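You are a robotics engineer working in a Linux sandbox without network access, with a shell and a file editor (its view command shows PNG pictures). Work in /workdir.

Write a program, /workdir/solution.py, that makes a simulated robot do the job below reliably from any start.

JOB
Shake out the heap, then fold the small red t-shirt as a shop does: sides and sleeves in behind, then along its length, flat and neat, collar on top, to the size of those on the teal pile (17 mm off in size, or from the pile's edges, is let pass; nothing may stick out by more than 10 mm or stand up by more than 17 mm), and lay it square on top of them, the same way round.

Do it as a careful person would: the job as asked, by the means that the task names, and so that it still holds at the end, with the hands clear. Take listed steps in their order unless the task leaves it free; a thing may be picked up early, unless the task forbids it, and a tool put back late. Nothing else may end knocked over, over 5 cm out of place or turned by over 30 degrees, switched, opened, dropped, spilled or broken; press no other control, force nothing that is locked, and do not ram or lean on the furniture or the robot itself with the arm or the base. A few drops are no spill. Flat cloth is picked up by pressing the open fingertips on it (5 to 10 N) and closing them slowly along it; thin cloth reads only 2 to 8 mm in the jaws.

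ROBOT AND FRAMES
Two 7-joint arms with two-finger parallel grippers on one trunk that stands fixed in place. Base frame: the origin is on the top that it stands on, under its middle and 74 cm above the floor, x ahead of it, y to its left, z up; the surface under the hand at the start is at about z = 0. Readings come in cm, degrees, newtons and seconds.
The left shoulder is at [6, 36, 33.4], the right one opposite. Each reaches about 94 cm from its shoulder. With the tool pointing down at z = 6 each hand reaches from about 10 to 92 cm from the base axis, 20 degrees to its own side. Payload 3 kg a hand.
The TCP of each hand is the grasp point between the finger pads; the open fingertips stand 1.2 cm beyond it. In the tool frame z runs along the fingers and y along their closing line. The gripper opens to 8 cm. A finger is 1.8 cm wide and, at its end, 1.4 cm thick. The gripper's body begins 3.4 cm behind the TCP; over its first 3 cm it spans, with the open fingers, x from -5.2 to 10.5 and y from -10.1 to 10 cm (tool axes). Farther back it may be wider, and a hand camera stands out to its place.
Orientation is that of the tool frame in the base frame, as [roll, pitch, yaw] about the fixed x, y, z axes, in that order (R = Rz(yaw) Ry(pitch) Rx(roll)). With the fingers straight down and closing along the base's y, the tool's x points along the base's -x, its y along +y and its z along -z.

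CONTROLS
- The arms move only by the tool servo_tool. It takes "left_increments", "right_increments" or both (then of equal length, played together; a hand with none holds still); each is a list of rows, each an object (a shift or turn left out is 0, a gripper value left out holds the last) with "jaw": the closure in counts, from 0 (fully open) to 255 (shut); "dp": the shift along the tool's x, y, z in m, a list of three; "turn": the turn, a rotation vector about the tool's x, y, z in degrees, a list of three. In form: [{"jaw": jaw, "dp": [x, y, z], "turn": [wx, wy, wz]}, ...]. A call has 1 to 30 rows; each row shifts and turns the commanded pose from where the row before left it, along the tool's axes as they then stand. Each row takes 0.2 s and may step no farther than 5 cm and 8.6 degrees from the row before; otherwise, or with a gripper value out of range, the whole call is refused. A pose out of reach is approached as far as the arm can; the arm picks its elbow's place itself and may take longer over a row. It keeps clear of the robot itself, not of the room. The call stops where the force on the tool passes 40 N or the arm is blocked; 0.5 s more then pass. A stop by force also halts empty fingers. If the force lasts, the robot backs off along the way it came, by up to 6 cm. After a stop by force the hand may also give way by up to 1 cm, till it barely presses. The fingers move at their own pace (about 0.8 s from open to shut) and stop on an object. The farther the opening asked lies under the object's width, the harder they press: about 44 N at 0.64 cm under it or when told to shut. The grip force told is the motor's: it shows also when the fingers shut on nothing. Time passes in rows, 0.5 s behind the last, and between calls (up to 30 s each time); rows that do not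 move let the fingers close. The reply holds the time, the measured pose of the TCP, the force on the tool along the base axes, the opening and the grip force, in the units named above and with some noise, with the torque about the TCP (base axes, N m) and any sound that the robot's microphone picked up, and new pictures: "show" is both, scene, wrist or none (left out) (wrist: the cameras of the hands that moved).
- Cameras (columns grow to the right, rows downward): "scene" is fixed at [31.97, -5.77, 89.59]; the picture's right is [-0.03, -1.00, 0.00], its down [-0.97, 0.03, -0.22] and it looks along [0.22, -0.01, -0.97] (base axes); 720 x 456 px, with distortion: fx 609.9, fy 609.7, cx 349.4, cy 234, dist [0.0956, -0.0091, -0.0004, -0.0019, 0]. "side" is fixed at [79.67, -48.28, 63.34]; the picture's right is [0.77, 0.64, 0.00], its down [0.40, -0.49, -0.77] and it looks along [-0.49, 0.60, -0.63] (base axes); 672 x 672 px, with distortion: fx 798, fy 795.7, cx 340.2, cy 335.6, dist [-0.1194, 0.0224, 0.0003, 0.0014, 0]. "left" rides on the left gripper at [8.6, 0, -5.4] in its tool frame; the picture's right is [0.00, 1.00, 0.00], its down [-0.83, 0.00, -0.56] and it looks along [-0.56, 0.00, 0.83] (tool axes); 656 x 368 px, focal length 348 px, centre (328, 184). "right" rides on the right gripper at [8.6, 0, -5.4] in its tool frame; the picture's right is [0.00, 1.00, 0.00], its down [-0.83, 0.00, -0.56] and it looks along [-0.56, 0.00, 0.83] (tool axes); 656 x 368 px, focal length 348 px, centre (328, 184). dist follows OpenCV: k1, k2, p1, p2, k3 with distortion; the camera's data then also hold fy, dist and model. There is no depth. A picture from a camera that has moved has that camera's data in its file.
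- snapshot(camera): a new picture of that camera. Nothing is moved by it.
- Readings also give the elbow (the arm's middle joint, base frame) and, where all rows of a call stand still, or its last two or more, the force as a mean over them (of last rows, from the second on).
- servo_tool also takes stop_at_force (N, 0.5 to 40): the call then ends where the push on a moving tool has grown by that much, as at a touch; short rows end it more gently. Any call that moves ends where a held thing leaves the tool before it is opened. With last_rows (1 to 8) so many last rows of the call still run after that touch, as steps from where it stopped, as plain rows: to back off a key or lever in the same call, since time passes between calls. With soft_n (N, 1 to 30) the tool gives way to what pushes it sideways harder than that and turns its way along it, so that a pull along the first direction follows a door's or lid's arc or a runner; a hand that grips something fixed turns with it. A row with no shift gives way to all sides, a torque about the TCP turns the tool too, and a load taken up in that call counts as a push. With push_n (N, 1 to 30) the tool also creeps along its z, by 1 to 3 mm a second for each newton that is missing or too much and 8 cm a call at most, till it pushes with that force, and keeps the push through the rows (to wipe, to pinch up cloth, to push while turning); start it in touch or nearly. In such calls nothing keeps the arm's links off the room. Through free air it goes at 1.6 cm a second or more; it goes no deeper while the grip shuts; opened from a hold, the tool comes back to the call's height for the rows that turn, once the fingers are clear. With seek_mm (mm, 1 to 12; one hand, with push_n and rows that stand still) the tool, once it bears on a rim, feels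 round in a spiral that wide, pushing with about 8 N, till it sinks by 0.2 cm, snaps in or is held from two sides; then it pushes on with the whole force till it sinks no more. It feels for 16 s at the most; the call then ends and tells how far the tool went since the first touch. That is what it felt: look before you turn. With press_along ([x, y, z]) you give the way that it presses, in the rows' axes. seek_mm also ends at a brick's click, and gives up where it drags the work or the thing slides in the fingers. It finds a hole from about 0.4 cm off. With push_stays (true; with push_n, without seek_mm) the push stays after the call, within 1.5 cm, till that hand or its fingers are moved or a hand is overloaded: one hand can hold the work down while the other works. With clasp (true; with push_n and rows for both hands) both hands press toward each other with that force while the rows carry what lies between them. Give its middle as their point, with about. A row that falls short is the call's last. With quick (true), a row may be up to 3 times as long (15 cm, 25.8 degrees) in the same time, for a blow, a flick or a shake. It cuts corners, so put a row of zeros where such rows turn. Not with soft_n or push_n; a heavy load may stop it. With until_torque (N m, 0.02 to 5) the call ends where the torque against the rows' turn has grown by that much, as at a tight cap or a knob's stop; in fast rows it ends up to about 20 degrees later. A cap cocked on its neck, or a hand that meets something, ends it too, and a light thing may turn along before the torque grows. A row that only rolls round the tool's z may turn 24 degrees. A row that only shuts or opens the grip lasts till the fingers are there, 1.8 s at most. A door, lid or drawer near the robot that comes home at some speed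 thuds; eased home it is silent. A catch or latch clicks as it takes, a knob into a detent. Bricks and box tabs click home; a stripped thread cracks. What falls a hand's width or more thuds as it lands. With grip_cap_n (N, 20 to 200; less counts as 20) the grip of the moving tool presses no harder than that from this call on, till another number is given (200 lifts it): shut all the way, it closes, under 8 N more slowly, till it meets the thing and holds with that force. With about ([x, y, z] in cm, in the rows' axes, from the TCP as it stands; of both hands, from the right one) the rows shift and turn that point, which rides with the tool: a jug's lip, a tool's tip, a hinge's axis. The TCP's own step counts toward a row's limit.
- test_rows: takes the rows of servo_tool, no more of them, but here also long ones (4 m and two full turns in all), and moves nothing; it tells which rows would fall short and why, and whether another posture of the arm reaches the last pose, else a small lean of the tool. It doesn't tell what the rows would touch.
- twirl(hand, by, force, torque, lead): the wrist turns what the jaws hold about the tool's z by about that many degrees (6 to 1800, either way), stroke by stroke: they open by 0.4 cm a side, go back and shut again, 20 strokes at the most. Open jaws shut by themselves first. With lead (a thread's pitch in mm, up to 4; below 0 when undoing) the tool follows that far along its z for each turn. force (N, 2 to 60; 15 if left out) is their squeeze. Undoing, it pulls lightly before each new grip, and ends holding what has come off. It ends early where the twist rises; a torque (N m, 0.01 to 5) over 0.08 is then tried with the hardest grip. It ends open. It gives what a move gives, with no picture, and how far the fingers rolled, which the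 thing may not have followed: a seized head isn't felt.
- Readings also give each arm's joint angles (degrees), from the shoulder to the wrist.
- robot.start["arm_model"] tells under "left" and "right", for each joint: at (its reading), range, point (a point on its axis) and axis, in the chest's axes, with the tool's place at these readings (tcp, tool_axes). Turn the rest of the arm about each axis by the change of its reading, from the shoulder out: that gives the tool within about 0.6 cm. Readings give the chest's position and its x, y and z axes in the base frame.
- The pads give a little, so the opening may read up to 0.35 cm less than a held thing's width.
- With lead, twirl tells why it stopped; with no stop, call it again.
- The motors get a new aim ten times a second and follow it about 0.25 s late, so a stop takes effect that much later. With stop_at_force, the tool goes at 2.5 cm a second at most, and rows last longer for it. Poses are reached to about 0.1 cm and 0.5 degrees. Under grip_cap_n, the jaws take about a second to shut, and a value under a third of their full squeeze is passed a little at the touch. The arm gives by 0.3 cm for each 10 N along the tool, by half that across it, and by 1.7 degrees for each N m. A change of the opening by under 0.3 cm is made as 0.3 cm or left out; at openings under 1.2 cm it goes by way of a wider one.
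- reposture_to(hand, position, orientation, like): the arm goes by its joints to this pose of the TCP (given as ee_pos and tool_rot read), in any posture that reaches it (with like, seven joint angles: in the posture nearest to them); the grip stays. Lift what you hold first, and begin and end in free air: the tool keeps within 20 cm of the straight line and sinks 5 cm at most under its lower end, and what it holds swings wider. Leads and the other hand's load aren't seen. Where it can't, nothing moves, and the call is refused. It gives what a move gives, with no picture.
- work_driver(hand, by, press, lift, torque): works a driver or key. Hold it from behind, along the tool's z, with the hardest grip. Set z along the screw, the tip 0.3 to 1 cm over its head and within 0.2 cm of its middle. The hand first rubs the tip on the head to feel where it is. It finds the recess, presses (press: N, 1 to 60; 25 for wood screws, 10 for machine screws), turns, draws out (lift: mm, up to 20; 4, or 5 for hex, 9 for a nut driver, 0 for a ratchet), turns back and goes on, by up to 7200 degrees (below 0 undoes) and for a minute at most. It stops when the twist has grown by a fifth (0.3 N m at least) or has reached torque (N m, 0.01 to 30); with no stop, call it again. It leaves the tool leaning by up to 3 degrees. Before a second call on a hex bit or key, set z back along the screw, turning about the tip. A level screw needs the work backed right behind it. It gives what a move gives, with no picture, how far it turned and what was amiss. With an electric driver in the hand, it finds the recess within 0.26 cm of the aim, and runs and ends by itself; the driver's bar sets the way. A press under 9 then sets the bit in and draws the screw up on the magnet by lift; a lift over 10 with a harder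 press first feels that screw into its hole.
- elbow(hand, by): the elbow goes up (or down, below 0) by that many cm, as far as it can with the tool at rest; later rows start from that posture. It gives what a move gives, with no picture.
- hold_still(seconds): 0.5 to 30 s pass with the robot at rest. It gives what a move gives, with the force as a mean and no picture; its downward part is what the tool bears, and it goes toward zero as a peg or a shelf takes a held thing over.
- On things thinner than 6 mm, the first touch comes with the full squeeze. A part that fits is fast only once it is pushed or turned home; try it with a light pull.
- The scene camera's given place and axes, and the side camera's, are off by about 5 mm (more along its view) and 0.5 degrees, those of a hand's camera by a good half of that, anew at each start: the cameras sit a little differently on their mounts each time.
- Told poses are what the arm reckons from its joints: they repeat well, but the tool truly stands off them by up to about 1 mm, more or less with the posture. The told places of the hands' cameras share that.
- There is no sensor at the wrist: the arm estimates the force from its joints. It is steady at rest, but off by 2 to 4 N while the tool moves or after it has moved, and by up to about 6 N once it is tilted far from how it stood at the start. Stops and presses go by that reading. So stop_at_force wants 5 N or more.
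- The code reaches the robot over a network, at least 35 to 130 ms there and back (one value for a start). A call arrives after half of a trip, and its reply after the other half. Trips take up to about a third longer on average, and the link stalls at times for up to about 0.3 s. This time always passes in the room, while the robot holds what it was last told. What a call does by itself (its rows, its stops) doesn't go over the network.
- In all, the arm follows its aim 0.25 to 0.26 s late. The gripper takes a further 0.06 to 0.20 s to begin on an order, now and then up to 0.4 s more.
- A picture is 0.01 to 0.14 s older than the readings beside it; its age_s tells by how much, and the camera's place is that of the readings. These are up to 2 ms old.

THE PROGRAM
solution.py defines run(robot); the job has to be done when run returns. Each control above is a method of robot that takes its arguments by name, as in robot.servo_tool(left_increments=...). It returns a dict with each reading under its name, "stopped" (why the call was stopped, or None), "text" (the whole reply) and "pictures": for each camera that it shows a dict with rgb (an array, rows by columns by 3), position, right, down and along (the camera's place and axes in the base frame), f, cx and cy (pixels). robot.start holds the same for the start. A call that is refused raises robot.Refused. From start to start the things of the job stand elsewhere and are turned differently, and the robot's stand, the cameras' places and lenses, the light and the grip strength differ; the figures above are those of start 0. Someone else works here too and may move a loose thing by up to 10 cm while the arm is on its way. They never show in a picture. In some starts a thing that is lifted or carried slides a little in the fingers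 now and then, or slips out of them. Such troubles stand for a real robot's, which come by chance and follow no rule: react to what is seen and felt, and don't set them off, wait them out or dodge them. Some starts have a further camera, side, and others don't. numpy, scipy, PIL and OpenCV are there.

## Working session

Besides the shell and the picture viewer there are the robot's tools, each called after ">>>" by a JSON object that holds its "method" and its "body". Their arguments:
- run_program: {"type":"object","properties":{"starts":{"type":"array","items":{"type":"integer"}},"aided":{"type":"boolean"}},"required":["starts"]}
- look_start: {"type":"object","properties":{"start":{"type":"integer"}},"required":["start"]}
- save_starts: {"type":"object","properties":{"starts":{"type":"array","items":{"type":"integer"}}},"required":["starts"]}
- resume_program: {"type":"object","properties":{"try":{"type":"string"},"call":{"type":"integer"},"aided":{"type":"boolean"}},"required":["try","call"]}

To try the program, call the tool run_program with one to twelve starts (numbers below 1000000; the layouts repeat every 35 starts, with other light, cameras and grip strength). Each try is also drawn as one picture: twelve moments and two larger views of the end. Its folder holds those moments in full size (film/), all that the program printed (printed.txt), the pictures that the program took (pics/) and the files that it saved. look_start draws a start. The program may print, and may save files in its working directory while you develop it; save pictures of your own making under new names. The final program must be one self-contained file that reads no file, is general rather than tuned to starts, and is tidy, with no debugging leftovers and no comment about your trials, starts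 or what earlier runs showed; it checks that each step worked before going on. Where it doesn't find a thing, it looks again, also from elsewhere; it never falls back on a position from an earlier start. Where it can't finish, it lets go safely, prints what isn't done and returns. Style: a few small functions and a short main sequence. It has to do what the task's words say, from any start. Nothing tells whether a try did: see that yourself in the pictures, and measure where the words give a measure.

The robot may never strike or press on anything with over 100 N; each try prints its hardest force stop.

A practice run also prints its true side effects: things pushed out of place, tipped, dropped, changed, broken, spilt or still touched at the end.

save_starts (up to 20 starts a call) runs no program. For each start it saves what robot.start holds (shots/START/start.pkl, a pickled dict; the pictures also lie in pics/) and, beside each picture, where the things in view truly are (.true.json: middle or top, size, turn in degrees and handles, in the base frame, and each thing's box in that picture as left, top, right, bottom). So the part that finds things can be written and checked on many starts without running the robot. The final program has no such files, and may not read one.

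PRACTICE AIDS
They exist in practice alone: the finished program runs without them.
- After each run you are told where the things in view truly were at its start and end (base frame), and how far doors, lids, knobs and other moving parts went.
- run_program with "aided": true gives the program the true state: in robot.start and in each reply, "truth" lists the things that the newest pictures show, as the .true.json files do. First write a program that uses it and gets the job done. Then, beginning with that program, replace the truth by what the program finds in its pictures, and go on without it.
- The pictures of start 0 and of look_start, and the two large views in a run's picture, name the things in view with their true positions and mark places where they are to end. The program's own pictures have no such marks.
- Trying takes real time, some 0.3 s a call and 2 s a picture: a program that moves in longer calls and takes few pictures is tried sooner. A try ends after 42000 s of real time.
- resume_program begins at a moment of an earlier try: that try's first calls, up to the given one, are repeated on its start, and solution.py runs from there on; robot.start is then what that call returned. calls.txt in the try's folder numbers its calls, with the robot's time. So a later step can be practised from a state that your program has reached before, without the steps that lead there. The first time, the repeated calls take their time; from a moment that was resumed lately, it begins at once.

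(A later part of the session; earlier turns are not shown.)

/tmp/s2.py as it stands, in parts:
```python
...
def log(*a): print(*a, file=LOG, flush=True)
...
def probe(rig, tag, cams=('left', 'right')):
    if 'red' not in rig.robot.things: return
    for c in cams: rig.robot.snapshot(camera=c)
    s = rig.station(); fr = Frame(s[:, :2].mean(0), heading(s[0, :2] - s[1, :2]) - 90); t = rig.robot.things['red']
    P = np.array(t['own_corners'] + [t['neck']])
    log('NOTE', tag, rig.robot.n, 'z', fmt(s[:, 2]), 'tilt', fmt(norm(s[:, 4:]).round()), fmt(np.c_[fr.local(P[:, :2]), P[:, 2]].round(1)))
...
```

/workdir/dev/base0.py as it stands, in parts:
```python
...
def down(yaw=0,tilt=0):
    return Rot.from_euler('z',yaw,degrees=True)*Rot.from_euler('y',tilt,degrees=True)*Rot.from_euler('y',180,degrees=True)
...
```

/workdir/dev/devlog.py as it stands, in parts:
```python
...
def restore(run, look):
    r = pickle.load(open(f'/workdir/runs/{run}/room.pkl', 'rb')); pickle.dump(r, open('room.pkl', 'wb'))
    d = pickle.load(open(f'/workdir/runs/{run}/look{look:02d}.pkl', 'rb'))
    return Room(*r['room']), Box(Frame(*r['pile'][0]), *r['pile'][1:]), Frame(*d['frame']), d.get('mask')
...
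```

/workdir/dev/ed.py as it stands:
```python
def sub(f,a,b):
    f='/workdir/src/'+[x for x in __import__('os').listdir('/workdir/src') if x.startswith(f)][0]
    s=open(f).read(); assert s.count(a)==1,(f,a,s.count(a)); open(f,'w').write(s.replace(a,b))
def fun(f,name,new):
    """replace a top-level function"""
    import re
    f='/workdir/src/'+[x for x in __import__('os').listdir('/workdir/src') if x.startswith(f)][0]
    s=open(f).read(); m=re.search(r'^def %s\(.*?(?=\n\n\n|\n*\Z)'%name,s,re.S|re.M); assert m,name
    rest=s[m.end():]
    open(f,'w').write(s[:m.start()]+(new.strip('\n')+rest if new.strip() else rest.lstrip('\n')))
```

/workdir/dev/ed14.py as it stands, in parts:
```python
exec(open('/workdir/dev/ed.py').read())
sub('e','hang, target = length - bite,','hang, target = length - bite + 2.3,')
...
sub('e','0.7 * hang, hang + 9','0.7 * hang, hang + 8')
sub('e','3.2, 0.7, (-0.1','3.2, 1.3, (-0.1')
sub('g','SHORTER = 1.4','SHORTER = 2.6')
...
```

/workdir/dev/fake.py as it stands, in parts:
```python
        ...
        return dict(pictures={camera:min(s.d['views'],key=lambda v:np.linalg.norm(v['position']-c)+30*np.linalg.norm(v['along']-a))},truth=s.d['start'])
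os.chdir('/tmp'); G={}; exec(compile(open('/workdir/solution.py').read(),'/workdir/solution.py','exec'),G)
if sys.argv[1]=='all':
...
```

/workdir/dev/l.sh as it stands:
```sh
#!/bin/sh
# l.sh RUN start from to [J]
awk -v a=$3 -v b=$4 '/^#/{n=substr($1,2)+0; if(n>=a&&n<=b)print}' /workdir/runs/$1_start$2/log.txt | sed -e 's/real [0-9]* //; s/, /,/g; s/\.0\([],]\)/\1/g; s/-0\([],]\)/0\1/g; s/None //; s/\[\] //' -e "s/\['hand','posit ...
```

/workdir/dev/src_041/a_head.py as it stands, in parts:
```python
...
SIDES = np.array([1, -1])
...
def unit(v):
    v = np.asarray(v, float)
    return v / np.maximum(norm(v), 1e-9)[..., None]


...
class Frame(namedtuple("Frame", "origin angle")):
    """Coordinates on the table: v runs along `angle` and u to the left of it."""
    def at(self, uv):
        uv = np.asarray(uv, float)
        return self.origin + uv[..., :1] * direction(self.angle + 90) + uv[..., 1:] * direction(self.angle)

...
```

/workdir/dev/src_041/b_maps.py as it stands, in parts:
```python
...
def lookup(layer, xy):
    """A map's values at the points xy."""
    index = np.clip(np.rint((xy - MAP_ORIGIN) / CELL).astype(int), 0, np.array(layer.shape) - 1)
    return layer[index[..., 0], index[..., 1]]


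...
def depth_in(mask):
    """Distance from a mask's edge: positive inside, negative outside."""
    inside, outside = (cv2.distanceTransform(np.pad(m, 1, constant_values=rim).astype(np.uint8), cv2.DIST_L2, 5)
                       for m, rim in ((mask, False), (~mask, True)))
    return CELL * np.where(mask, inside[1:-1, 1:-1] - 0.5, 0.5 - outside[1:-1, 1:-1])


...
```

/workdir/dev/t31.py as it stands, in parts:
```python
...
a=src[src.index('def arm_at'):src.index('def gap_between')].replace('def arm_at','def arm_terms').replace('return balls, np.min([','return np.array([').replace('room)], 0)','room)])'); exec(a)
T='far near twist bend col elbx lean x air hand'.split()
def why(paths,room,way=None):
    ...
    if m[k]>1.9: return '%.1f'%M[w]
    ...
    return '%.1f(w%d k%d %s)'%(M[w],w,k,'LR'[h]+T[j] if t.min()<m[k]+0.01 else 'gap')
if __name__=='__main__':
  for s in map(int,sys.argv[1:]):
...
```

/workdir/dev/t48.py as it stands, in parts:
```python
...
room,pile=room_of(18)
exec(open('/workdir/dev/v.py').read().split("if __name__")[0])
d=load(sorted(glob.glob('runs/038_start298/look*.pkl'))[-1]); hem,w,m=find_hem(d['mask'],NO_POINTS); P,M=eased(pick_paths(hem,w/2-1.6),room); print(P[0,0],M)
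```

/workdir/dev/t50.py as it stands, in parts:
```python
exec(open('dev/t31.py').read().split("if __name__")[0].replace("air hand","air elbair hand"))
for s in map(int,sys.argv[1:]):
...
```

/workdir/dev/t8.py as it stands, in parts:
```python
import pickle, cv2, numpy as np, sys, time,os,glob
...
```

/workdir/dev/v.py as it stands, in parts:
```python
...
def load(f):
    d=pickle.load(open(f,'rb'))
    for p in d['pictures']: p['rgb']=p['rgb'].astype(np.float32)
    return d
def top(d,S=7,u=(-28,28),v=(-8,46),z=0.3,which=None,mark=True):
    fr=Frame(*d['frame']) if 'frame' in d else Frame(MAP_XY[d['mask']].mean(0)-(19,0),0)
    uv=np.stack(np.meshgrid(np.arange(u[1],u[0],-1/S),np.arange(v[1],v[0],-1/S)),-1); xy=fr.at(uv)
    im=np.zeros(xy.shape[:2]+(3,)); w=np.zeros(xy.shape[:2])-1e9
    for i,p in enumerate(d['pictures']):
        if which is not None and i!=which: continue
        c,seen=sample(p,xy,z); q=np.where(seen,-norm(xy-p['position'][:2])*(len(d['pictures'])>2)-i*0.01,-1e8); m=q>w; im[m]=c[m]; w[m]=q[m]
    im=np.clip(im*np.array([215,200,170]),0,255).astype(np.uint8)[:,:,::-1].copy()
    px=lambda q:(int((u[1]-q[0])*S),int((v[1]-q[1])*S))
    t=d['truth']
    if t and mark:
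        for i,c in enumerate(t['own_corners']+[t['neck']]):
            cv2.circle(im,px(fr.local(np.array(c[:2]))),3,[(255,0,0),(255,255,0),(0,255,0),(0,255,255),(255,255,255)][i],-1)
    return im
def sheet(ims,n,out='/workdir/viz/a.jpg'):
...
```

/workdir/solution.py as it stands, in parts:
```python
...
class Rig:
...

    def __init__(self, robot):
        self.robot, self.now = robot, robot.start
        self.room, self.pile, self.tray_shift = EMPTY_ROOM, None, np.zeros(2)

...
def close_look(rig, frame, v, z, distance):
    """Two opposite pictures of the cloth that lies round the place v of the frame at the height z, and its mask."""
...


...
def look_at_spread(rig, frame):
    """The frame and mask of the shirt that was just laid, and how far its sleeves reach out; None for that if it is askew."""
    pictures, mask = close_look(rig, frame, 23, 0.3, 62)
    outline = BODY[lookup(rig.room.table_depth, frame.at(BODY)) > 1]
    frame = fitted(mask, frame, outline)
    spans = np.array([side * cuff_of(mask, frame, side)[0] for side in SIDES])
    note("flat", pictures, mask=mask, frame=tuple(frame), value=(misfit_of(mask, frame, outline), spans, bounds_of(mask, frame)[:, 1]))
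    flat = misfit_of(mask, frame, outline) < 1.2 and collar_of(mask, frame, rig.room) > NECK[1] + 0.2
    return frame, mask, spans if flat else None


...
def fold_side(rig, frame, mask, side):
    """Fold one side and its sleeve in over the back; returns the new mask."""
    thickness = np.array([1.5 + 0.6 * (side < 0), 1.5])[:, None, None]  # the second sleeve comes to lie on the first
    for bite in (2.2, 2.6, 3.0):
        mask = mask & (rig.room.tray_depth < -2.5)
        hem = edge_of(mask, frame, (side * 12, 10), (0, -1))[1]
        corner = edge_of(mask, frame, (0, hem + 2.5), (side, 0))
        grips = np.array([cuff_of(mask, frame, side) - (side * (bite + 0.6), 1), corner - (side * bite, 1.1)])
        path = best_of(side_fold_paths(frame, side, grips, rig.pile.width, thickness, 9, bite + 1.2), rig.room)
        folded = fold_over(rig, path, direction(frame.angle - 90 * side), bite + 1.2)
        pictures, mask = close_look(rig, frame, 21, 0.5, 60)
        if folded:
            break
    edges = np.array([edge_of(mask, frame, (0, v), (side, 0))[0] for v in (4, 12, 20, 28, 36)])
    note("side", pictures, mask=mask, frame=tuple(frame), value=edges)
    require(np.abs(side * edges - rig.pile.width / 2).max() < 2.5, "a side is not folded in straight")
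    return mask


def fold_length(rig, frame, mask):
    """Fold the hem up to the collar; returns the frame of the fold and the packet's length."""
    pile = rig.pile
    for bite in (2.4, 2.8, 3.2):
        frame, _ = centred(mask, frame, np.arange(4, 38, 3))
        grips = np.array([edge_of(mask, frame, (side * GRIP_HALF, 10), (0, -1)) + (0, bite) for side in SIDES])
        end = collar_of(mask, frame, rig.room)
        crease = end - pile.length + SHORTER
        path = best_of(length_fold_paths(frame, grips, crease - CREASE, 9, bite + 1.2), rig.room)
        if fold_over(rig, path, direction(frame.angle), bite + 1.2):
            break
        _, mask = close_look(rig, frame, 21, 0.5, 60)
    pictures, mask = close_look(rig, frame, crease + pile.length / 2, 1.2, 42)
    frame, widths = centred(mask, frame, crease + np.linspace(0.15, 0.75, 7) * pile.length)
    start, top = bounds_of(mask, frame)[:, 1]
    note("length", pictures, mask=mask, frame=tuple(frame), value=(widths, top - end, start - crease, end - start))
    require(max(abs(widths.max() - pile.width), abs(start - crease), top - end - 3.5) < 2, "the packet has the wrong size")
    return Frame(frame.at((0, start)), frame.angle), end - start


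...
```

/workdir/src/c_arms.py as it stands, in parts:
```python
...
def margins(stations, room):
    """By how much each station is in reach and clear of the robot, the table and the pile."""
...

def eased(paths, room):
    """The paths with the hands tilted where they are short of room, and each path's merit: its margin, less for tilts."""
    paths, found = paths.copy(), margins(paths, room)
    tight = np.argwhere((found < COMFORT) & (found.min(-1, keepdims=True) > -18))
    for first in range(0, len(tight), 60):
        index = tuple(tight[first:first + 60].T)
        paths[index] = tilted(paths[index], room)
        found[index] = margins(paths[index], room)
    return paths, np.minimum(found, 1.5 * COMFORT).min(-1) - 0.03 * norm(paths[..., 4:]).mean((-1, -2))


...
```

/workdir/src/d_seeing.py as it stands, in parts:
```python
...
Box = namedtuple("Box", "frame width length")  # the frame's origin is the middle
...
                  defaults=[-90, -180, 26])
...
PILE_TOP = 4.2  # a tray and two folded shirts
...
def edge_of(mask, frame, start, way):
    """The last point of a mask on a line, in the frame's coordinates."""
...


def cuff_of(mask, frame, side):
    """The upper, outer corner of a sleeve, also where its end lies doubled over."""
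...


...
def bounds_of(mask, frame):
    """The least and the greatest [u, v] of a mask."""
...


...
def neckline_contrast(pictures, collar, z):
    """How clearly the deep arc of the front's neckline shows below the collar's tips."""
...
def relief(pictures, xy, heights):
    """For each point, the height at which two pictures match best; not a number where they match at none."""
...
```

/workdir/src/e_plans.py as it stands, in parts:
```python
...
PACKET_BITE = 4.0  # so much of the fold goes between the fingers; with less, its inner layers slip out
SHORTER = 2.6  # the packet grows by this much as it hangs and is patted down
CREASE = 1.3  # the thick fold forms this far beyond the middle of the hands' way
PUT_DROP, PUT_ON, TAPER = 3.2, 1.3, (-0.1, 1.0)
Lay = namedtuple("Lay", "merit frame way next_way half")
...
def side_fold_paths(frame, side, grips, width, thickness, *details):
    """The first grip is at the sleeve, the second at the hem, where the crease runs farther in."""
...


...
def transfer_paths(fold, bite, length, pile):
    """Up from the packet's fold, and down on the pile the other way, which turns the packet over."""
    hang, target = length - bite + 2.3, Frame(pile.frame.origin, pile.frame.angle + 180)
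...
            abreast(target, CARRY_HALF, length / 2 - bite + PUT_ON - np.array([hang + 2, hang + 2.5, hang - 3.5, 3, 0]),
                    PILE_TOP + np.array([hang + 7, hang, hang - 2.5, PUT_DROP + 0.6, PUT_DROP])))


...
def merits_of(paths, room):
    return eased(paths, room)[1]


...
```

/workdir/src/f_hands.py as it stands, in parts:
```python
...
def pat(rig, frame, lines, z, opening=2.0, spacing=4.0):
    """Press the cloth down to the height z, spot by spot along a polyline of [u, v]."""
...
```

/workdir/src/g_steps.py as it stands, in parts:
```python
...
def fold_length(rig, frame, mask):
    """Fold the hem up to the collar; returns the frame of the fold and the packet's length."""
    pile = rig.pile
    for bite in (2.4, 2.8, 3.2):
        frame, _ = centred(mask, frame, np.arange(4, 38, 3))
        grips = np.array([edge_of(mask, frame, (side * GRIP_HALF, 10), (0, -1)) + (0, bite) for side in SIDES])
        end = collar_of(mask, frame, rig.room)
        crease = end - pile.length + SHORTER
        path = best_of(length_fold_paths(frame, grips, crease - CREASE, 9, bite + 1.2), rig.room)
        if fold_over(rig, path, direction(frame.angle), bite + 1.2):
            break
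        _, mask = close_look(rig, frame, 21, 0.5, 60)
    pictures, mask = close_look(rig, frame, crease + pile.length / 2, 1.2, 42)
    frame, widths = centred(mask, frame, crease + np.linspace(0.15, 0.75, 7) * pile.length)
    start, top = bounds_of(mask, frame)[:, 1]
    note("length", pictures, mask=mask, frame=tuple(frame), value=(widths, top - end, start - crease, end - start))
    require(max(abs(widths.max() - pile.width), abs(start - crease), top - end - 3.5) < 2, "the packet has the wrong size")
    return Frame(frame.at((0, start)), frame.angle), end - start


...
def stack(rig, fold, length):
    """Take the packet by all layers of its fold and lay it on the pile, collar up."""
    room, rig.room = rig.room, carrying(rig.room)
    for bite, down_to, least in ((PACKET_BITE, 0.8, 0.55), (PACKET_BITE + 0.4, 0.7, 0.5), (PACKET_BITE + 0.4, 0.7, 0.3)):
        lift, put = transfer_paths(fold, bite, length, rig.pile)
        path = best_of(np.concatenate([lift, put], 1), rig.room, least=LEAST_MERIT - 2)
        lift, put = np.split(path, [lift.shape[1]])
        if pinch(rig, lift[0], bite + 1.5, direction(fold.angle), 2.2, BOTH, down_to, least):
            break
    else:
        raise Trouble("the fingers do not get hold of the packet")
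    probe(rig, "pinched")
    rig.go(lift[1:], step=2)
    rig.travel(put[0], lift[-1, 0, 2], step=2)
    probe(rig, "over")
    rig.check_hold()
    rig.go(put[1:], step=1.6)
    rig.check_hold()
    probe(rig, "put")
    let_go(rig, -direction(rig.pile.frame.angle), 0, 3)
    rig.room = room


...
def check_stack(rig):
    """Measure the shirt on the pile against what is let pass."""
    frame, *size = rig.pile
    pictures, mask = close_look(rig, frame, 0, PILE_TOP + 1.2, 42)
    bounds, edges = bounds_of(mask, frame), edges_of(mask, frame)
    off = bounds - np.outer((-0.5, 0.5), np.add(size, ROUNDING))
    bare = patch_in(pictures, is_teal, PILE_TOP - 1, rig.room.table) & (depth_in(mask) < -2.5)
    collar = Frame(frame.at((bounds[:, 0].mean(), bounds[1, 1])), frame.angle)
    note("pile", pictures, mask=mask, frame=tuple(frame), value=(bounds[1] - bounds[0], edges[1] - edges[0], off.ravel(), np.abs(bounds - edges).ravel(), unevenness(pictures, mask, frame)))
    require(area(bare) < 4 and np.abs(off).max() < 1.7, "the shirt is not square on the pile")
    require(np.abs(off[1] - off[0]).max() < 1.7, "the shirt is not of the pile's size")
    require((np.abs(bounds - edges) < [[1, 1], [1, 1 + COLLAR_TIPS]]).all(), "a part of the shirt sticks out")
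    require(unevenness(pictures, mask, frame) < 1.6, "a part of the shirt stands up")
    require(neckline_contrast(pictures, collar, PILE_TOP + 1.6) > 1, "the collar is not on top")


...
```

```bash
cd /workdir && sh dev/l.sh 048 281 76 90; grep -E "SHORT (8|9)[0-9] " runs/048_start281/log.txt | head -8 | cut -c1-160; cat > dev/t53.py <<'E'
exec(open('dev/t31.py').read().split("if __name__")[0].replace("air hand","air elbair hand"))
run=sys.argv[1]; r=pickle.load(open(f'runs/{run}/room.pkl','rb')); room=Room(*r['room']); pile=Box(Frame(*r['pile'][0]),*r['pile'][1:])
d=[d for d in (pickle.load(open(f,'rb')) for f in sorted(glob.glob(f'runs/{run}/look*.pkl'))) if d['tag']=='flat'][-1]
frame=Frame(*d['frame']); mask=d['mask']&(room.tray_depth<-2.5); print(frame)
for side in SIDES:
  for bite in (2.2,3):
    hem = edge_of(mask, frame, (side * 12, 10), (0, -1))[1]; corner = edge_of(mask, frame, (0, hem + 2.5), (side, 0))
    grips = np.array([cuff_of(mask, frame, side) - (side * (bite + 0.6), 1), corner - (side * bite, 1.1)])
    P=side_fold_paths(frame, side, grips, pile.width, 1.5, 9, bite + 1.2); print(side,grips.ravel(),why(P,room),margins(eased(P,room)[0],room)[eased(P,room)[1].argmax()], P[0,0,:,:2].ravel())
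E
python dev/t53.py 048_start281
```

```text
#90 l [17.8,-19.1,0.9,-30.1,-4.5,2.6] g4.03 r [42.4,-35.4,5.1,149.8,0.1,-0.1] g3.99 2 servo
SHORT 80 test l row 1, 2 row 1: the arm would meet the robot's body; short by 4.2 cm and 3.0 degrees; no clear post
SHORT 81 test l row 1, 2 row 1: the arm would meet the robot's body; short by 4.1 cm and 8.0 degrees; no clear post
SHORT 82 test l row 1, 2 row 1: the arm would meet the robot's body; short by 4.3 cm and 13.0 degrees; no clear pos
SHORT 83 test l row 1, 2 row 1: the arm would meet the robot's body; short by 4.3 cm and 8.0 degrees; no clear post
SHORT 84 test l row 1, 2 row 1: the arm would meet the other arm; short by 1.7 cm and 15.0 degrees; another posture
SHORT 85 test l row 1, 2 row 1: the arm would meet the robot's body; short by 4.2 cm and 1.0 degrees; another postu
SHORT 86 test l row 1, 2 row 1: the arm would meet the robot's body; short by 4.2 cm and 9.0 degrees; no clear post
SHORT 87 test l row 1, 2 row 1: the arm would meet the robot's body; short by 4.1 cm and 1.0 degrees; no clear post
Frame(origin=array([ 28.6, -27.3]), angle=np.float64(58.097385570579824))
1 [18.2 31.  13.7  1.2] -14.0(w1 k0 gap) [-13.4 -13.3 -13.1 -12.7 -12.3 -11.8 -11.4 -11.1 -11.  -11. ] [ 28.1   9.5  16.2 -18.1]
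1 [17.4 31.  12.9  1.2] -14.0(w1 k0 gap) [-13.4 -13.3 -13.1 -12.7 -12.3 -11.8 -11.4 -11.1 -11.  -11. ] [ 28.4   9.3  16.5 -18.3]
-1 [-21.4  33.  -13.4   1.5] 1.8 [2.9 3.3 2.1 2.9 4.  4.4 2.9 3.1 3.5 2.7] [ 65.6 -11.5  42.3 -34. ]
-1 [-20.6  33.  -12.7   1.5] 1.9 [3.4 2.6 2.8 2.7 4.2 2.2 4.1 3.8 4.1 2.6] [ 65.3 -11.3  41.9 -33.8]
```

```bash
cd /workdir && cat > dev/ed15.py <<'E'
exec(open('/workdir/dev/ed.py').read())
sub('c','def eased(paths, room):','def eased(paths, room, hopeless=-40):')
sub('c','(found.min(-1, keepdims=True) > -18))','(found.min(-1, keepdims=True) > hopeless))')
sub('e','return eased(paths, room)[1]','return eased(paths, room, -18)[1]')
sub('e','SHORTER = 2.6','SHORTER = 2.3')
sub('e','3.2, 1.3, (-0.1','3.2, 0.7, (-0.1')
sub('e','length - bite + 2.3','length - bite + 1.8')
sub('g','top - end - 3.5) < 2','top - end - 3) < 2')
E
python dev/ed15.py; python dev/t53.py 048_start281; grep -h "NOTE length" runs/048_*/log.txt | cut -c1-140; sh dev/l.sh 048 281 66 90 J
```

```text
Frame(origin=array([ 28.6, -27.3]), angle=np.float64(58.097385570579824))
1 [18.2 31.  13.7  1.2] 0.5(w0 k0 Rnear) [1.1 2.3 4.2 5.3 6.2 5.  2.5 2.4 2.2 4.4] [ 28.1   9.5  16.2 -18.1]
1 [17.4 31.  12.9  1.2] 0.5(w0 k0 Rnear) [1.1 2.5 2.5 5.4 6.2 5.1 2.3 2.2 2.3 3.5] [ 28.4   9.3  16.5 -18.3]
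-1 [-21.4  33.  -13.4   1.5] 1.8 [2.9 3.3 2.1 2.9 4.  4.4 2.9 3.1 3.5 2.7] [ 65.6 -11.5  42.3 -34. ]
-1 [-20.6  33.  -12.7   1.5] 1.9 [3.4 2.6 2.8 2.7 4.2 2.2 4.1 3.8 4.1 2.6] [ 65.3 -11.3  41.9 -33.8]
NOTE length 226 [[18.5 18.25 18.05 17.9 17.65 17.25 17.05] 2.33 -0.47 19.73] top 4.2
NOTE length 147 [[17.85 17.65 17.75 17.55 17.25 17.15 16.9] 0.94 -1.31 20.71] top 4.0
NOTE length 286 [[18.15 18 17.8 17.55 17.75 17.6 17.35] 0.97 -0.79 20.54] top 4.0
NOTE length 152 [[17.85 17.7 17.45 17.4 17.6 17.15 16.9] 2.57 -0.41 19.8] top 3.8
NOTE length 156 [[18.1 18 17.65 17.7 17.6 17.9 17.45] 2.95 -0.48 19.7] top 3.9
NOTE length 156 [[18 18.05 18.25 18.65 18.65 18.85 18.8] 1.92 -0.27 19.84] top 4.4
NOTE length 173 [[17.7 18 18 17.75 18.4 18.15 17.15] 2.82 -0.25 19.51] top 3.6
NOTE length 165 [[18.35 18.6 18.75 18.75 18.75 18.75 17.15] 2.5 -0.01 19.62] top 3.9
NOTE length 153 [[16.95 17.3 17.65 17.7 18.1 18.15 18.3] 1.85 -0.12 19.46] top 4.2
NOTE length 150 [[18.5 18.25 18.25 18.25 18 18 17.35] 2.85 -0.59 19.75] top 4.1
NOTE length 146 [[18.3 18.25 18.35 18.55 18.2 18.25 17.35] 1.66 -0.13 19.84] top 3.8
#67 l [43.2,8.1,40.1,-70.8,0,0.1] g0.3 r [52,-16.9,40.1,109.2,0,0.1] g0.29 9 servo J [41,-17,-4,125,-1,72,-33] [6,-12,15,119,3,72,-89] E [5,37,66] [7,-34,66]
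#69 l [33.1,4.2,46.9,-30.2,0.1,0.1] g0.29 r [55.9,-8.9,46.9,149.9,-0.1,0] g0.29 8 servo J [38,-26,10,123,4,83,16] [11,1,17,95,0,84,-121] E [0,39,65] [14,-32,65]
#71 l [31.7,4.9,47.1,-29.8,0.1,0] g0.29 r [57.3,-9.8,47,149.8,-0.2,0] g0.29 ['stop_at_force'] 4 servo J [38,-29,10,125,5,84,16] [11,3,17,93,-1,84,-122] E [-1,40,65] [15,-32,64]
#72 l [31.8,5,47.1,-29.8,0.1,0] g0.29 r [57.3,-9.8,47,150.2,-0.1,0.3] g0.29 ['quick'] 8 servo J [38,-29,10,125,4,84,16] [10,3,18,93,0,84,-123] E [-1,40,65] [15,-32,65]
#74 l [18.7,-17.7,1,-30.1,-4.5,2.6] g0.29 r [44.1,-32.5,1.1,149.8,-0.1,0] g0.29 23 servo J [58,36,17,121,-13,29,54] [-2,19,4,156,-15,5,-133] E [17,14,55] [24,-36,61]
#75 l [17.7,-19.1,0.9,-30.1,-4.5,2.6] g4.03 r [43.2,-34.2,1.1,149.8,-0.1,-0.1] g3.99 9 servo J [59,37,17,119,-13,30,55] [-5,18,4,158,-16,4,-135] E [17,13,54] [24,-37,61]
#90 l [17.8,-19.1,0.9,-30.1,-4.5,2.6] g4.03 r [42.4,-35.4,5.1,149.8,0.1,-0.1] g3.99 2 servo J [59,37,17,119,-13,30,55] [-14,9,12,161,-11,10,-141] E [17,13,54] [19,-37,63]
```

```bash
cd /workdir && cat > dev/t54.py <<'E'
import re,glob,sys,pickle,numpy as np
np.set_printoptions(precision=2,suppress=True,linewidth=200); R=[]
for f in sorted(sum([glob.glob(f'/workdir/runs/{r}_start*/log.txt') for r in sys.argv[1:]],[])):
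    for l in open(f):
        if l.startswith('#'): p=np.array([eval(x) for x in re.findall(r' [lr] (\[[^\]]*\])',l)])
        if l.startswith('NOTE put'): q=p
        if l.startswith('NOTE length'): ln=float(re.findall(r'-?\d+\.?\d*',l.split('top')[0])[-1])
        if l.startswith('LOOK') and ' pile ' in l: a=np.radians(pickle.load(open(f[:-7]+'look%02d.pkl'%int(l.split()[1]),'rb'))['frame'][1])
        if l.startswith('NOTE pile'):
            x=[float(v) for v in re.findall(r'-?\d+\.?\d*',l.split('[[')[1])]; t=np.radians(q[:,4:].mean(0)); t=[t@(-np.sin(a),np.cos(a)),t@(np.cos(a),np.sin(a))]
            R.append([*t,(x[4]+x[6])/2,(x[5]+x[7])/2,x[1]-ln]); print(f[14:26],np.array(R[-1]))
R=np.array(R)
for k in (0,1):
    c=np.polyfit(R[:,k],R[:,2+k],1); print(c,R[:,2+k].std(),(R[:,2+k]-np.polyval(c,R[:,k])).std(), (R[:,2+k]-2*R[:,k]).mean(),(R[:,2+k]-2*R[:,k]).std())
E
python dev/t54.py 048; python dev/t54.py 036 038 042 | tail -2
```

```text
048_start284 [-0.35 -0.   -1.03 -0.61  3.25]
048_start287 [ 0.05 -0.12  0.55 -0.99  2.  ]
048_start290 [-0.24  0.08 -0.6  -0.81  2.23]
048_start291 [ 0.05 -0.12  0.64 -0.29  2.43]
048_start294 [ 0.28  0.    0.82 -1.12  2.39]
048_start296 [-0.24  0.08 -0.48 -0.55  2.87]
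048_start297 [ 0.05 -0.12  0.06  0.24  2.32]
048_start298 [-0.43  0.23 -0.06  0.12  2.95]
048_start301 [ 0.35  0.07  0.42 -0.34  3.27]
048_start302 [-0.09 -0.    0.1  -0.2   2.45]
048_start303 [-0.14 -0.16 -0.08 -0.64  3.16]
[1.82 0.15] 0.5427306989384771 0.333909909359872 0.15864022638296113 0.3367340479912834
[ 0.65 -0.47] 0.4082627982031846 0.40167815332603757 -0.4609297126665152 0.4295617971499006
[ 1.22 -0.08] 0.6835246886543309 0.6171200399868633 -0.02570601926632115 0.6446791451337259
[1.9  0.08] 0.3871958677465451 0.27875845138281663 0.0830331617935945 0.27909012052439386
```

```bash
cd /workdir && cat > dev/ed16.py <<'E'
exec(open('/workdir/dev/ed.py').read())
sub('g','top - end - 3) < 2','top - end - 2.5) < 2')
sub('g','''    probe(rig, "pinched")
''','''    put[..., :2] -= 1.8 * np.radians(put[..., 4:]).mean(1, keepdims=True)  # the cloth leaves tilted fingers aslant
    probe(rig, "pinched")
''')
E
python dev/ed16.py; cat > dev/t55.py <<'E'
exec(open('/workdir/dev/v.py').read().split("if __name")[0])
ims=[]
for f in sorted(glob.glob(f'/workdir/runs/{sys.argv[1]}_start*/look*.pkl')):
    d=load(f)
    if d['tag']!='pile': continue
    pictures,mask,frame=d['pictures'],d['mask'],Frame(*d['frame'])
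    xy = frame.at(np.stack(np.meshgrid(np.arange(12,-12,-0.08),np.arange(13,-13,-0.08)), -1))
    h = np.where(lookup(depth_in(mask), xy) > 1, relief(pictures, xy, PILE_TOP + np.arange(0, 6, 0.1)), np.nan)
    b=bounds_of(mask,frame); collar = Frame(frame.at((b[:, 0].mean(), b[1, 1])), frame.angle)
    print(f[18:26],'valid %.2f med %.1f max %.1f'%((~np.isnan(h)).sum()/(lookup(depth_in(mask), xy) > 1).sum(),np.nanmedian(h),cv2.erode(np.nan_to_num(h), np.ones((11, 11))).max()),d['truth'] and d['truth']['top_z'],'neck %.2f'%neckline_contrast(pictures, collar, PILE_TOP + 1.6),[p['position'].round() for p in pictures])
    im=cv2.applyColorMap(np.clip((np.nan_to_num(h)-4.5)/4*255,0,255).astype(np.uint8),cv2.COLORMAP_JET); im[np.isnan(h)]=0; cv2.putText(im,f[23:26],(3,14),0,0.5,(255,255,255),1); ims.append(im)
sheet(ims,6)
E
python dev/t55.py 048
```

```text
start284 valid 0.70 med 6.0 max 6.9 7.9 neck 0.99 [array([10., 17., 45.]), array([33.,  2., 45.])]
start287 valid 0.83 med 7.5 max 8.3 8.1 neck 2.09 [array([67., 31., 45.]), array([41., 31., 45.])]
start290 valid 0.01 med 6.3 max 0.0 7.9 neck 2.00 [array([12., 17., 45.]), array([37., 12., 45.])]
start291 valid 0.14 med 6.9 max 7.5 7.9 neck 2.32 [array([45., 29., 45.]), array([71., 27., 45.])]
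start294 valid 0.86 med 6.3 max 6.9 7.6 neck 1.76 [array([46., 29., 45.]), array([70., 20., 45.])]
start296 valid 0.81 med 7.6 max 8.0 7.8 neck 2.14 [array([47., 18., 45.]), array([27.,  1., 45.])]
start297 valid 0.12 med 7.3 max 7.6 7.9 neck 1.97 [array([73., 29., 45.]), array([48., 30., 45.])]
start298 valid 0.74 med 6.5 max 7.3 8.1 neck 1.91 [array([34.,  2., 45.]), array([49., 24., 45.])]
start301 valid 0.81 med 6.8 max 8.0 8.3 neck 1.92 [array([41., 26., 45.]), array([66., 31., 45.])]
start302 valid 0.73 med 7.1 max 7.7 7.6 neck 1.59 [array([68., 30., 45.]), array([41., 29., 45.])]
start303 valid 0.84 med 7.0 max 7.4 7.2 neck 1.97 [array([71., 34., 45.]), array([45., 31., 45.])]
```

View /workdir/viz/a.jpg

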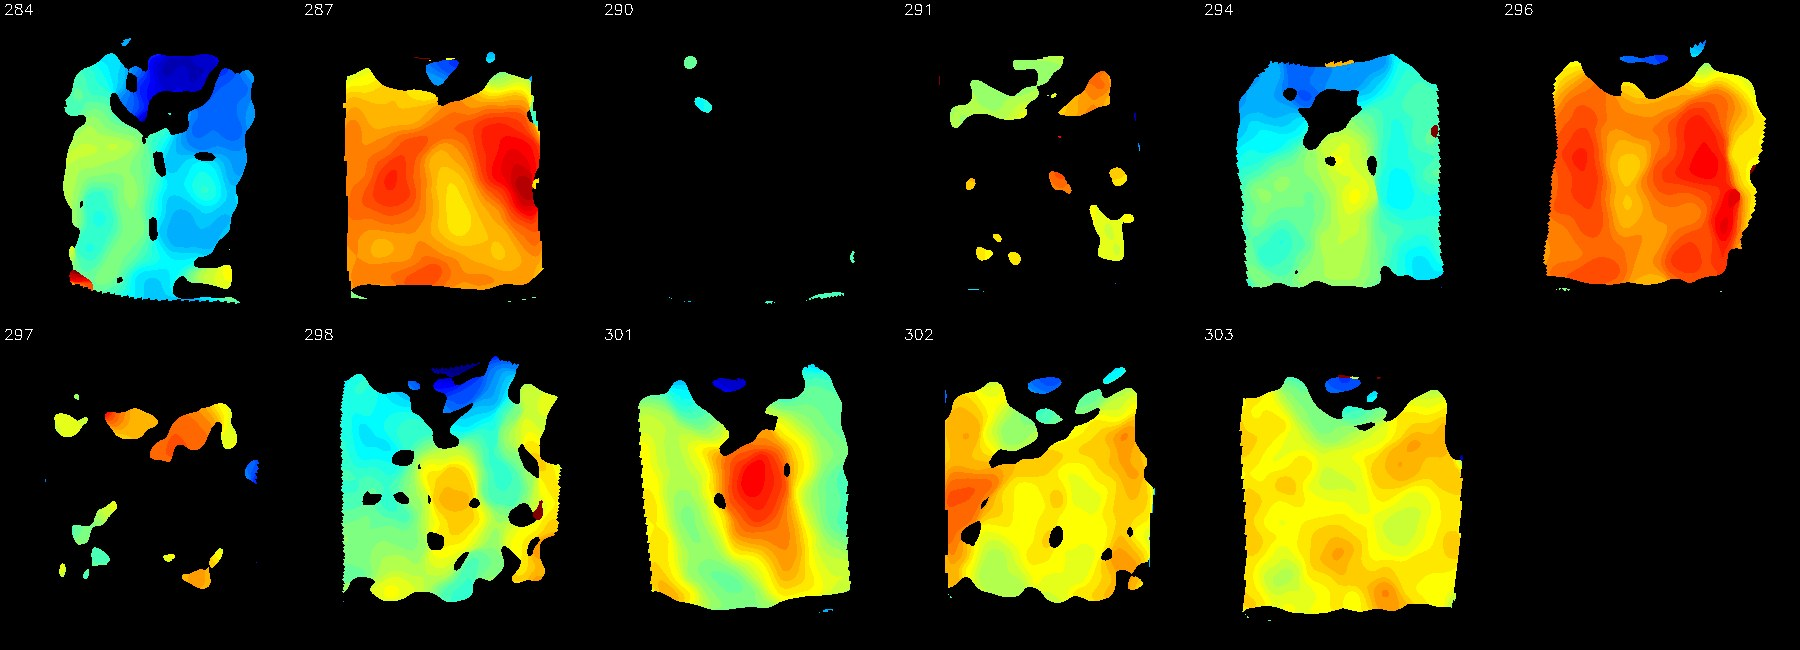

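```bash
cd /workdir && cat > dev/ed17.py <<'E'
exec(open('/workdir/dev/ed.py').read())
fun('d','unevenness','''
def unevenness(pictures, mask, frame):
    """How far the highest part of a packet on the pile stands above most of it."""
    xy = frame.at(np.stack(np.meshgrid(*[np.arange(*ends, 0.08) for ends in bounds_of(mask, frame).T]), -1))
    first, second = pictures
    aside = unit(np.cross(first["position"] - second["position"], (0, 0, 1)))
    reliefs = [relief([first, dict(second, position=second["position"] + shift * aside)], xy, PILE_TOP + np.arange(0, 6, 0.1))
               for shift in np.linspace(-0.36, 0.36, 7)]
    heights = np.where(lookup(depth_in(mask), xy) > 1, min(reliefs, key=lambda found: np.isnan(found).sum()), np.nan)
    if np.isnan(heights).all():
        return 0.0
    return cv2.erode(np.nan_to_num(heights), np.ones((11, 11))).max() - np.nanmedian(heights)
''')
fun('g','flatten','''
def flatten(rig):
    """Pat the shirt on the pile down."""
    lines = [(8, 7), (8, -9), (4, -9), (4, 7), (0, 5), (0, -8), (-4, -9), (-4, 7), (-8, 7), (-8, -9)]
    pat(rig, rig.pile.frame, lines, PILE_TOP + 1.5)
''')
E
python dev/ed17.py; cat > dev/t56.py <<'E'
exec(open('/workdir/dev/v.py').read().split("if __name")[0])
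import time
r0=relief; V=[]
def relief(*a):
    h=r0(*a); V.append(round(float((~np.isnan(h)).mean()),2)); return h
for f in sorted(sum([glob.glob(f'/workdir/runs/{r}_start*/look*.pkl') for r in sys.argv[1:]],[])):
    d=load(f)
    if d['tag']!='pile': continue
    pictures,mask,frame=d['pictures'],d['mask'],Frame(*d['frame']); V.clear(); t=time.time()
    b=bounds_of(mask,frame); collar = Frame(frame.at((b[:, 0].mean(), b[1, 1])), frame.angle)
    print(f[14:26],'%.1f'%unevenness(pictures,mask,frame),V,'%.0fs'%(time.time()-t),d['truth'] and d['truth']['top_z'],'neck %.2f'%neckline_contrast(pictures, collar, PILE_TOP + 1.6))
E
python dev/t56.py 048 042; grep -h "NOTE neck" runs/04[28]_*/log.txt runs/03[68]_*/log.txt | awk '{print $4}' | sort -n | tr '\n' ' '; grep -c WRONG runs/04[28]_*/log.txt | grep -v :0
```

```text
042_start284 1.2 [0.1, 0.45, 0.71, 0.68, 0.33, 0.12, 0.11] 5s 7.9 neck 2.05
042_start290 1.0 [0.07, 0.09, 0.16, 0.67, 0.74, 0.61, 0.1] 4s 7.8 neck 1.91
042_start296 0.9 [0.07, 0.18, 0.7, 0.73, 0.66, 0.09, 0.05] 4s 7.6 neck 1.66
042_start299 0.8 [0.04, 0.06, 0.39, 0.74, 0.59, 0.11, 0.05] 4s 8.0 neck 1.97
042_start299 0.8 [0.05, 0.06, 0.18, 0.41, 0.25, 0.1, 0.07] 4s 8.0 neck 2.10
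042_start309 1.2 [0.3, 0.75, 0.75, 0.46, 0.14, 0.12, 0.11] 3s 8.1 neck 1.96
042_start309 1.1 [0.59, 0.73, 0.62, 0.18, 0.09, 0.08, 0.07] 3s 8.1 neck 1.97
048_start284 0.9 [0.2, 0.57, 0.65, 0.55, 0.15, 0.09, 0.09] 4s 7.9 neck 0.99
048_start287 0.7 [0.11, 0.17, 0.75, 0.78, 0.72, 0.14, 0.07] 3s 8.1 neck 2.09
048_start290 1.3 [0.09, 0.09, 0.08, 0.08, 0.08, 0.22, 0.36] 4s 7.9 neck 2.00
048_start291 0.7 [0.05, 0.06, 0.09, 0.2, 0.72, 0.73, 0.43] 3s 7.9 neck 2.32
048_start294 0.6 [0.12, 0.14, 0.54, 0.79, 0.75, 0.23, 0.09] 3s 7.6 neck 1.76
048_start296 0.4 [0.08, 0.15, 0.66, 0.73, 0.63, 0.12, 0.06] 4s 7.8 neck 2.14
048_start297 0.8 [0.59, 0.71, 0.68, 0.18, 0.09, 0.07, 0.04] 4s 7.9 neck 1.97
048_start298 0.8 [0.07, 0.12, 0.45, 0.68, 0.48, 0.11, 0.06] 4s 8.1 neck 1.91
048_start301 1.1 [0.09, 0.07, 0.33, 0.73, 0.73, 0.29, 0.08] 4s 8.3 neck 1.92
048_start302 0.6 [0.15, 0.67, 0.76, 0.7, 0.16, 0.09, 0.07] 3s 7.6 neck 1.59
048_start303 0.4 [0.07, 0.11, 0.6, 0.77, 0.76, 0.23, 0.08] 4s 7.2 neck 1.97
0.45 0.5 0.5 0.53 0.55 0.55 0.55 0.55 0.56 0.56 0.56 0.56 0.58 0.58 0.58 0.59 0.6 0.6 0.6 0.6 0.6 0.6 0.61 0.61 0.61 0.61 0.61 0.62 0.62 0.62 0.62 0.63 0.63 0.63 0.63 0.64 0.64 0.64 0.65 0.65 0.65 0.65 0.66 0.67 0.67 0.68 0.69 0.69 0.7 0.7 0.71 0.71 0.75 0.77 0.78 0.81 0.81 0.96 1.5 1.51 1.55 1.72 1.82 2.03 2.06 2.06 2.07 2.08 2.09 2.1 2.11 2.14 2.17 2.21 2.27 2.29 2.3 2.33 2.37 
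```

```bash
cd /workdir && sed -i 's/np.linspace(-0.36, 0.36, 7)/np.linspace(-0.48, 0.48, 9)/' src/d_seeing.py && sed -i 's/PILE_TOP + 1.6) > 1,/PILE_TOP + 1.6) > 0.9,/' src/g_steps.py && cat dev/lay.py && python dev/lay.py 13 19 30 20 && ls runs/038_start293
```

```text
"""lay.py : sheet of all layouts with table, pile and planned frames"""
exec(open('dev/t8.py').read())
ims=[]
for s in map(int,sys.argv[1:]):
    room,pile=room_of(s); im=np.full(room.table.shape+(3,),70,np.uint8); im[room.table]=(150,190,210); im[room.tray_depth>0]=(130,130,0)
    px=lambda p:tuple(((np.asarray(p)-MAP_ORIGIN)/CELL).astype(int)[::-1].tolist())
    for c in COLUMNS: cv2.circle(im,px(c[:2]),int(c[2]/CELL),(255,255,255),-1)
    cv2.arrowedLine(im,px(pile.frame.at((0,-8))),px(pile.frame.at((0,10))),(255,255,255),5,tipLength=0.3)
    f=f'data/plans{s}.pkl'
    if os.path.exists(f):
        for (m,fr,w),col in zip(pickle.load(open(f,'rb')),((0,0,255),(255,0,0))):
            cv2.polylines(im,[np.array([px(p) for p in Frame(*fr).at(SHIRT)])],True,col,4)
    im=cv2.resize(im[::-1,::-1],None,fx=0.3,fy=0.3,interpolation=cv2.INTER_AREA); cv2.putText(im,str(s),(3,16),0,0.6,(0,255,255),2); ims.append(im)
n=6; ims+=[ims[0]*0]*(-len(ims)%n); cv2.imwrite('viz/a.jpg',np.vstack([np.hstack(ims[i:i+n]) for i in range(0,len(ims),n)]))
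calls.txt
film
film.png
log.txt
pics
printed.txt
solution.py
```

View /workdir/viz/a.jpg

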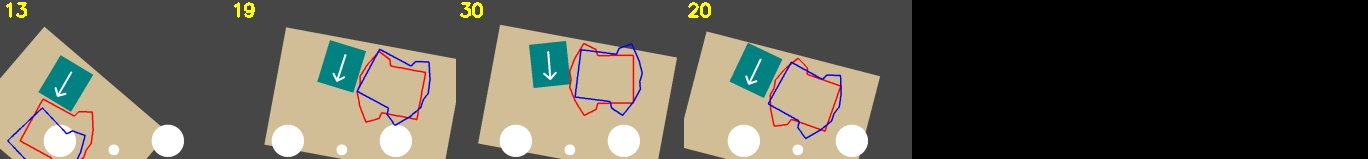

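```bash
cd /workdir && cat > dev/final.sh <<'E'
cd /workdir; cat src/[a-z]_*.py | grep -v -E '^\s*(note|probe|[a-z]+_hook)\(' > /tmp/final.py
python - <<'G'
import ast
s=open('/tmp/final.py').read()
for a in ('pictures, mask = close_look(rig, frame, 21','pictures, mask = close_look(rig, frame, crease','pictures, mask = close_look(rig, frame, 23'):
    assert a in s; s=s.replace(a,a.replace('pictures','_'))
open('/workdir/solution.py','w').write(s); exec(s,{})
T=ast.parse(s); loads={n.id for n in ast.walk(T) if isinstance(n,ast.Name) and isinstance(n.ctx,ast.Load)}|{n.attr for n in ast.walk(T) if isinstance(n,ast.Attribute)}
for n in ast.walk(T):
    if isinstance(n,ast.FunctionDef):
        if n.name not in loads|{'run','__init__'}: print('unused def',n.name)
        l={m.id for m in ast.walk(n) if isinstance(m,ast.Name) and isinstance(m.ctx,ast.Load)}
        u=({m.id for m in ast.walk(n) if isinstance(m,ast.Name)}|{a.arg for a in n.args.args})-l-{'_'}
        if u: print(n.name,'unused',u)
for n in T.body:
    if isinstance(n,ast.Assign):
        u={m.id for m in ast.walk(n) if isinstance(m,ast.Name)}-loads
        if u: print('unused global',u)
print(len(s.splitlines()),'lines; longest',max(map(len,s.splitlines())), sum(len(l)>130 for l in s.splitlines()))
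G
E
sh dev/final.sh; awk 'length>128{print FILENAME":"FNR": "$0}' src/*.py | grep -v "note("
```

```text
unused global {'CUFF_HIGH', 'CUFF_LOW'}
1472 lines; longest 140 6
src/c_arms.py:24: COLUMNS = np.array([[6, 36, 10.8, 11.5], [6, -36, 10.8, 11.5], [0, 0, 3.7, 7]])  # x, y, radius to keep out of, radius of the foot
src/c_arms.py:90:     return balls, np.min([np.maximum(1.5 * (70.3 - span), 69 - span), 1.5 * (span - room.least_span), (155 - twist) / 5, (165 - bend) / 5,
src/d_seeing.py:6: Room = namedtuple("Room", "table table_depth feet_depth free_depth air_depth tray_depth pile_top least_roll least_toe least_span",
src/d_seeing.py:136:     worth = norm(np.diff(tips[pairs], axis=1))[:, 0] + 0.03 * np.minimum(turn[pairs], 90).sum(1) + 30 * is_new(tips[pairs], tried)
src/d_seeing.py:222:         scores.append(max(-pattern[((apex + 11 + bend * u ** 2) / step).astype(int), ((u + shift + 7) / step).astype(int)].mean()
src/e_plans.py:75:     return (abreast(fold, CARRY_HALF, np.r_[bite / 2 - 0.75, bite + hang * np.array([0.1, 0.5, 0.6])], (0, 5, 0.7 * hang, hang + 8)),
src/e_plans.py:92:     """The room while the packet is carried: hands that point apart let its sides swing out, and tightly bent arms their elbows."""
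src/e_plans.py:138:     return max(((merits_of(transfer_paths(there.frame, PACKET_BITE, pile.length - SHORTER, there)[1], carrying(other)) - cost, shift, other)
src/e_plans.py:171:     return [Lay(merits[index].max(), Frame(best[index][:2], best[index][2]), *index, half) for index in np.ndindex(best.shape[:2])]
src/f_hands.py:12:     rig.jump(above[np.argmax(np.minimum(margins(above, rig.room), 4) - 0.1 * norm(shifts) - 0.02 * norm(above[..., 4:]).sum(1))])
src/f_hands.py:40:     rig.play([moved(here, k * opening / 2 * toward) for k in np.r_[shut, 1, 1, 1]], hands, dict(enumerate(opening * (1 - shut))))
src/f_hands.py:125:     path, hands = alone(Frame(spot, heading(goal - spot)), [(0, 0, top), (0, far / 3, 42), (0, far - 6, 42), (0, far + 6, 4)], room)
```

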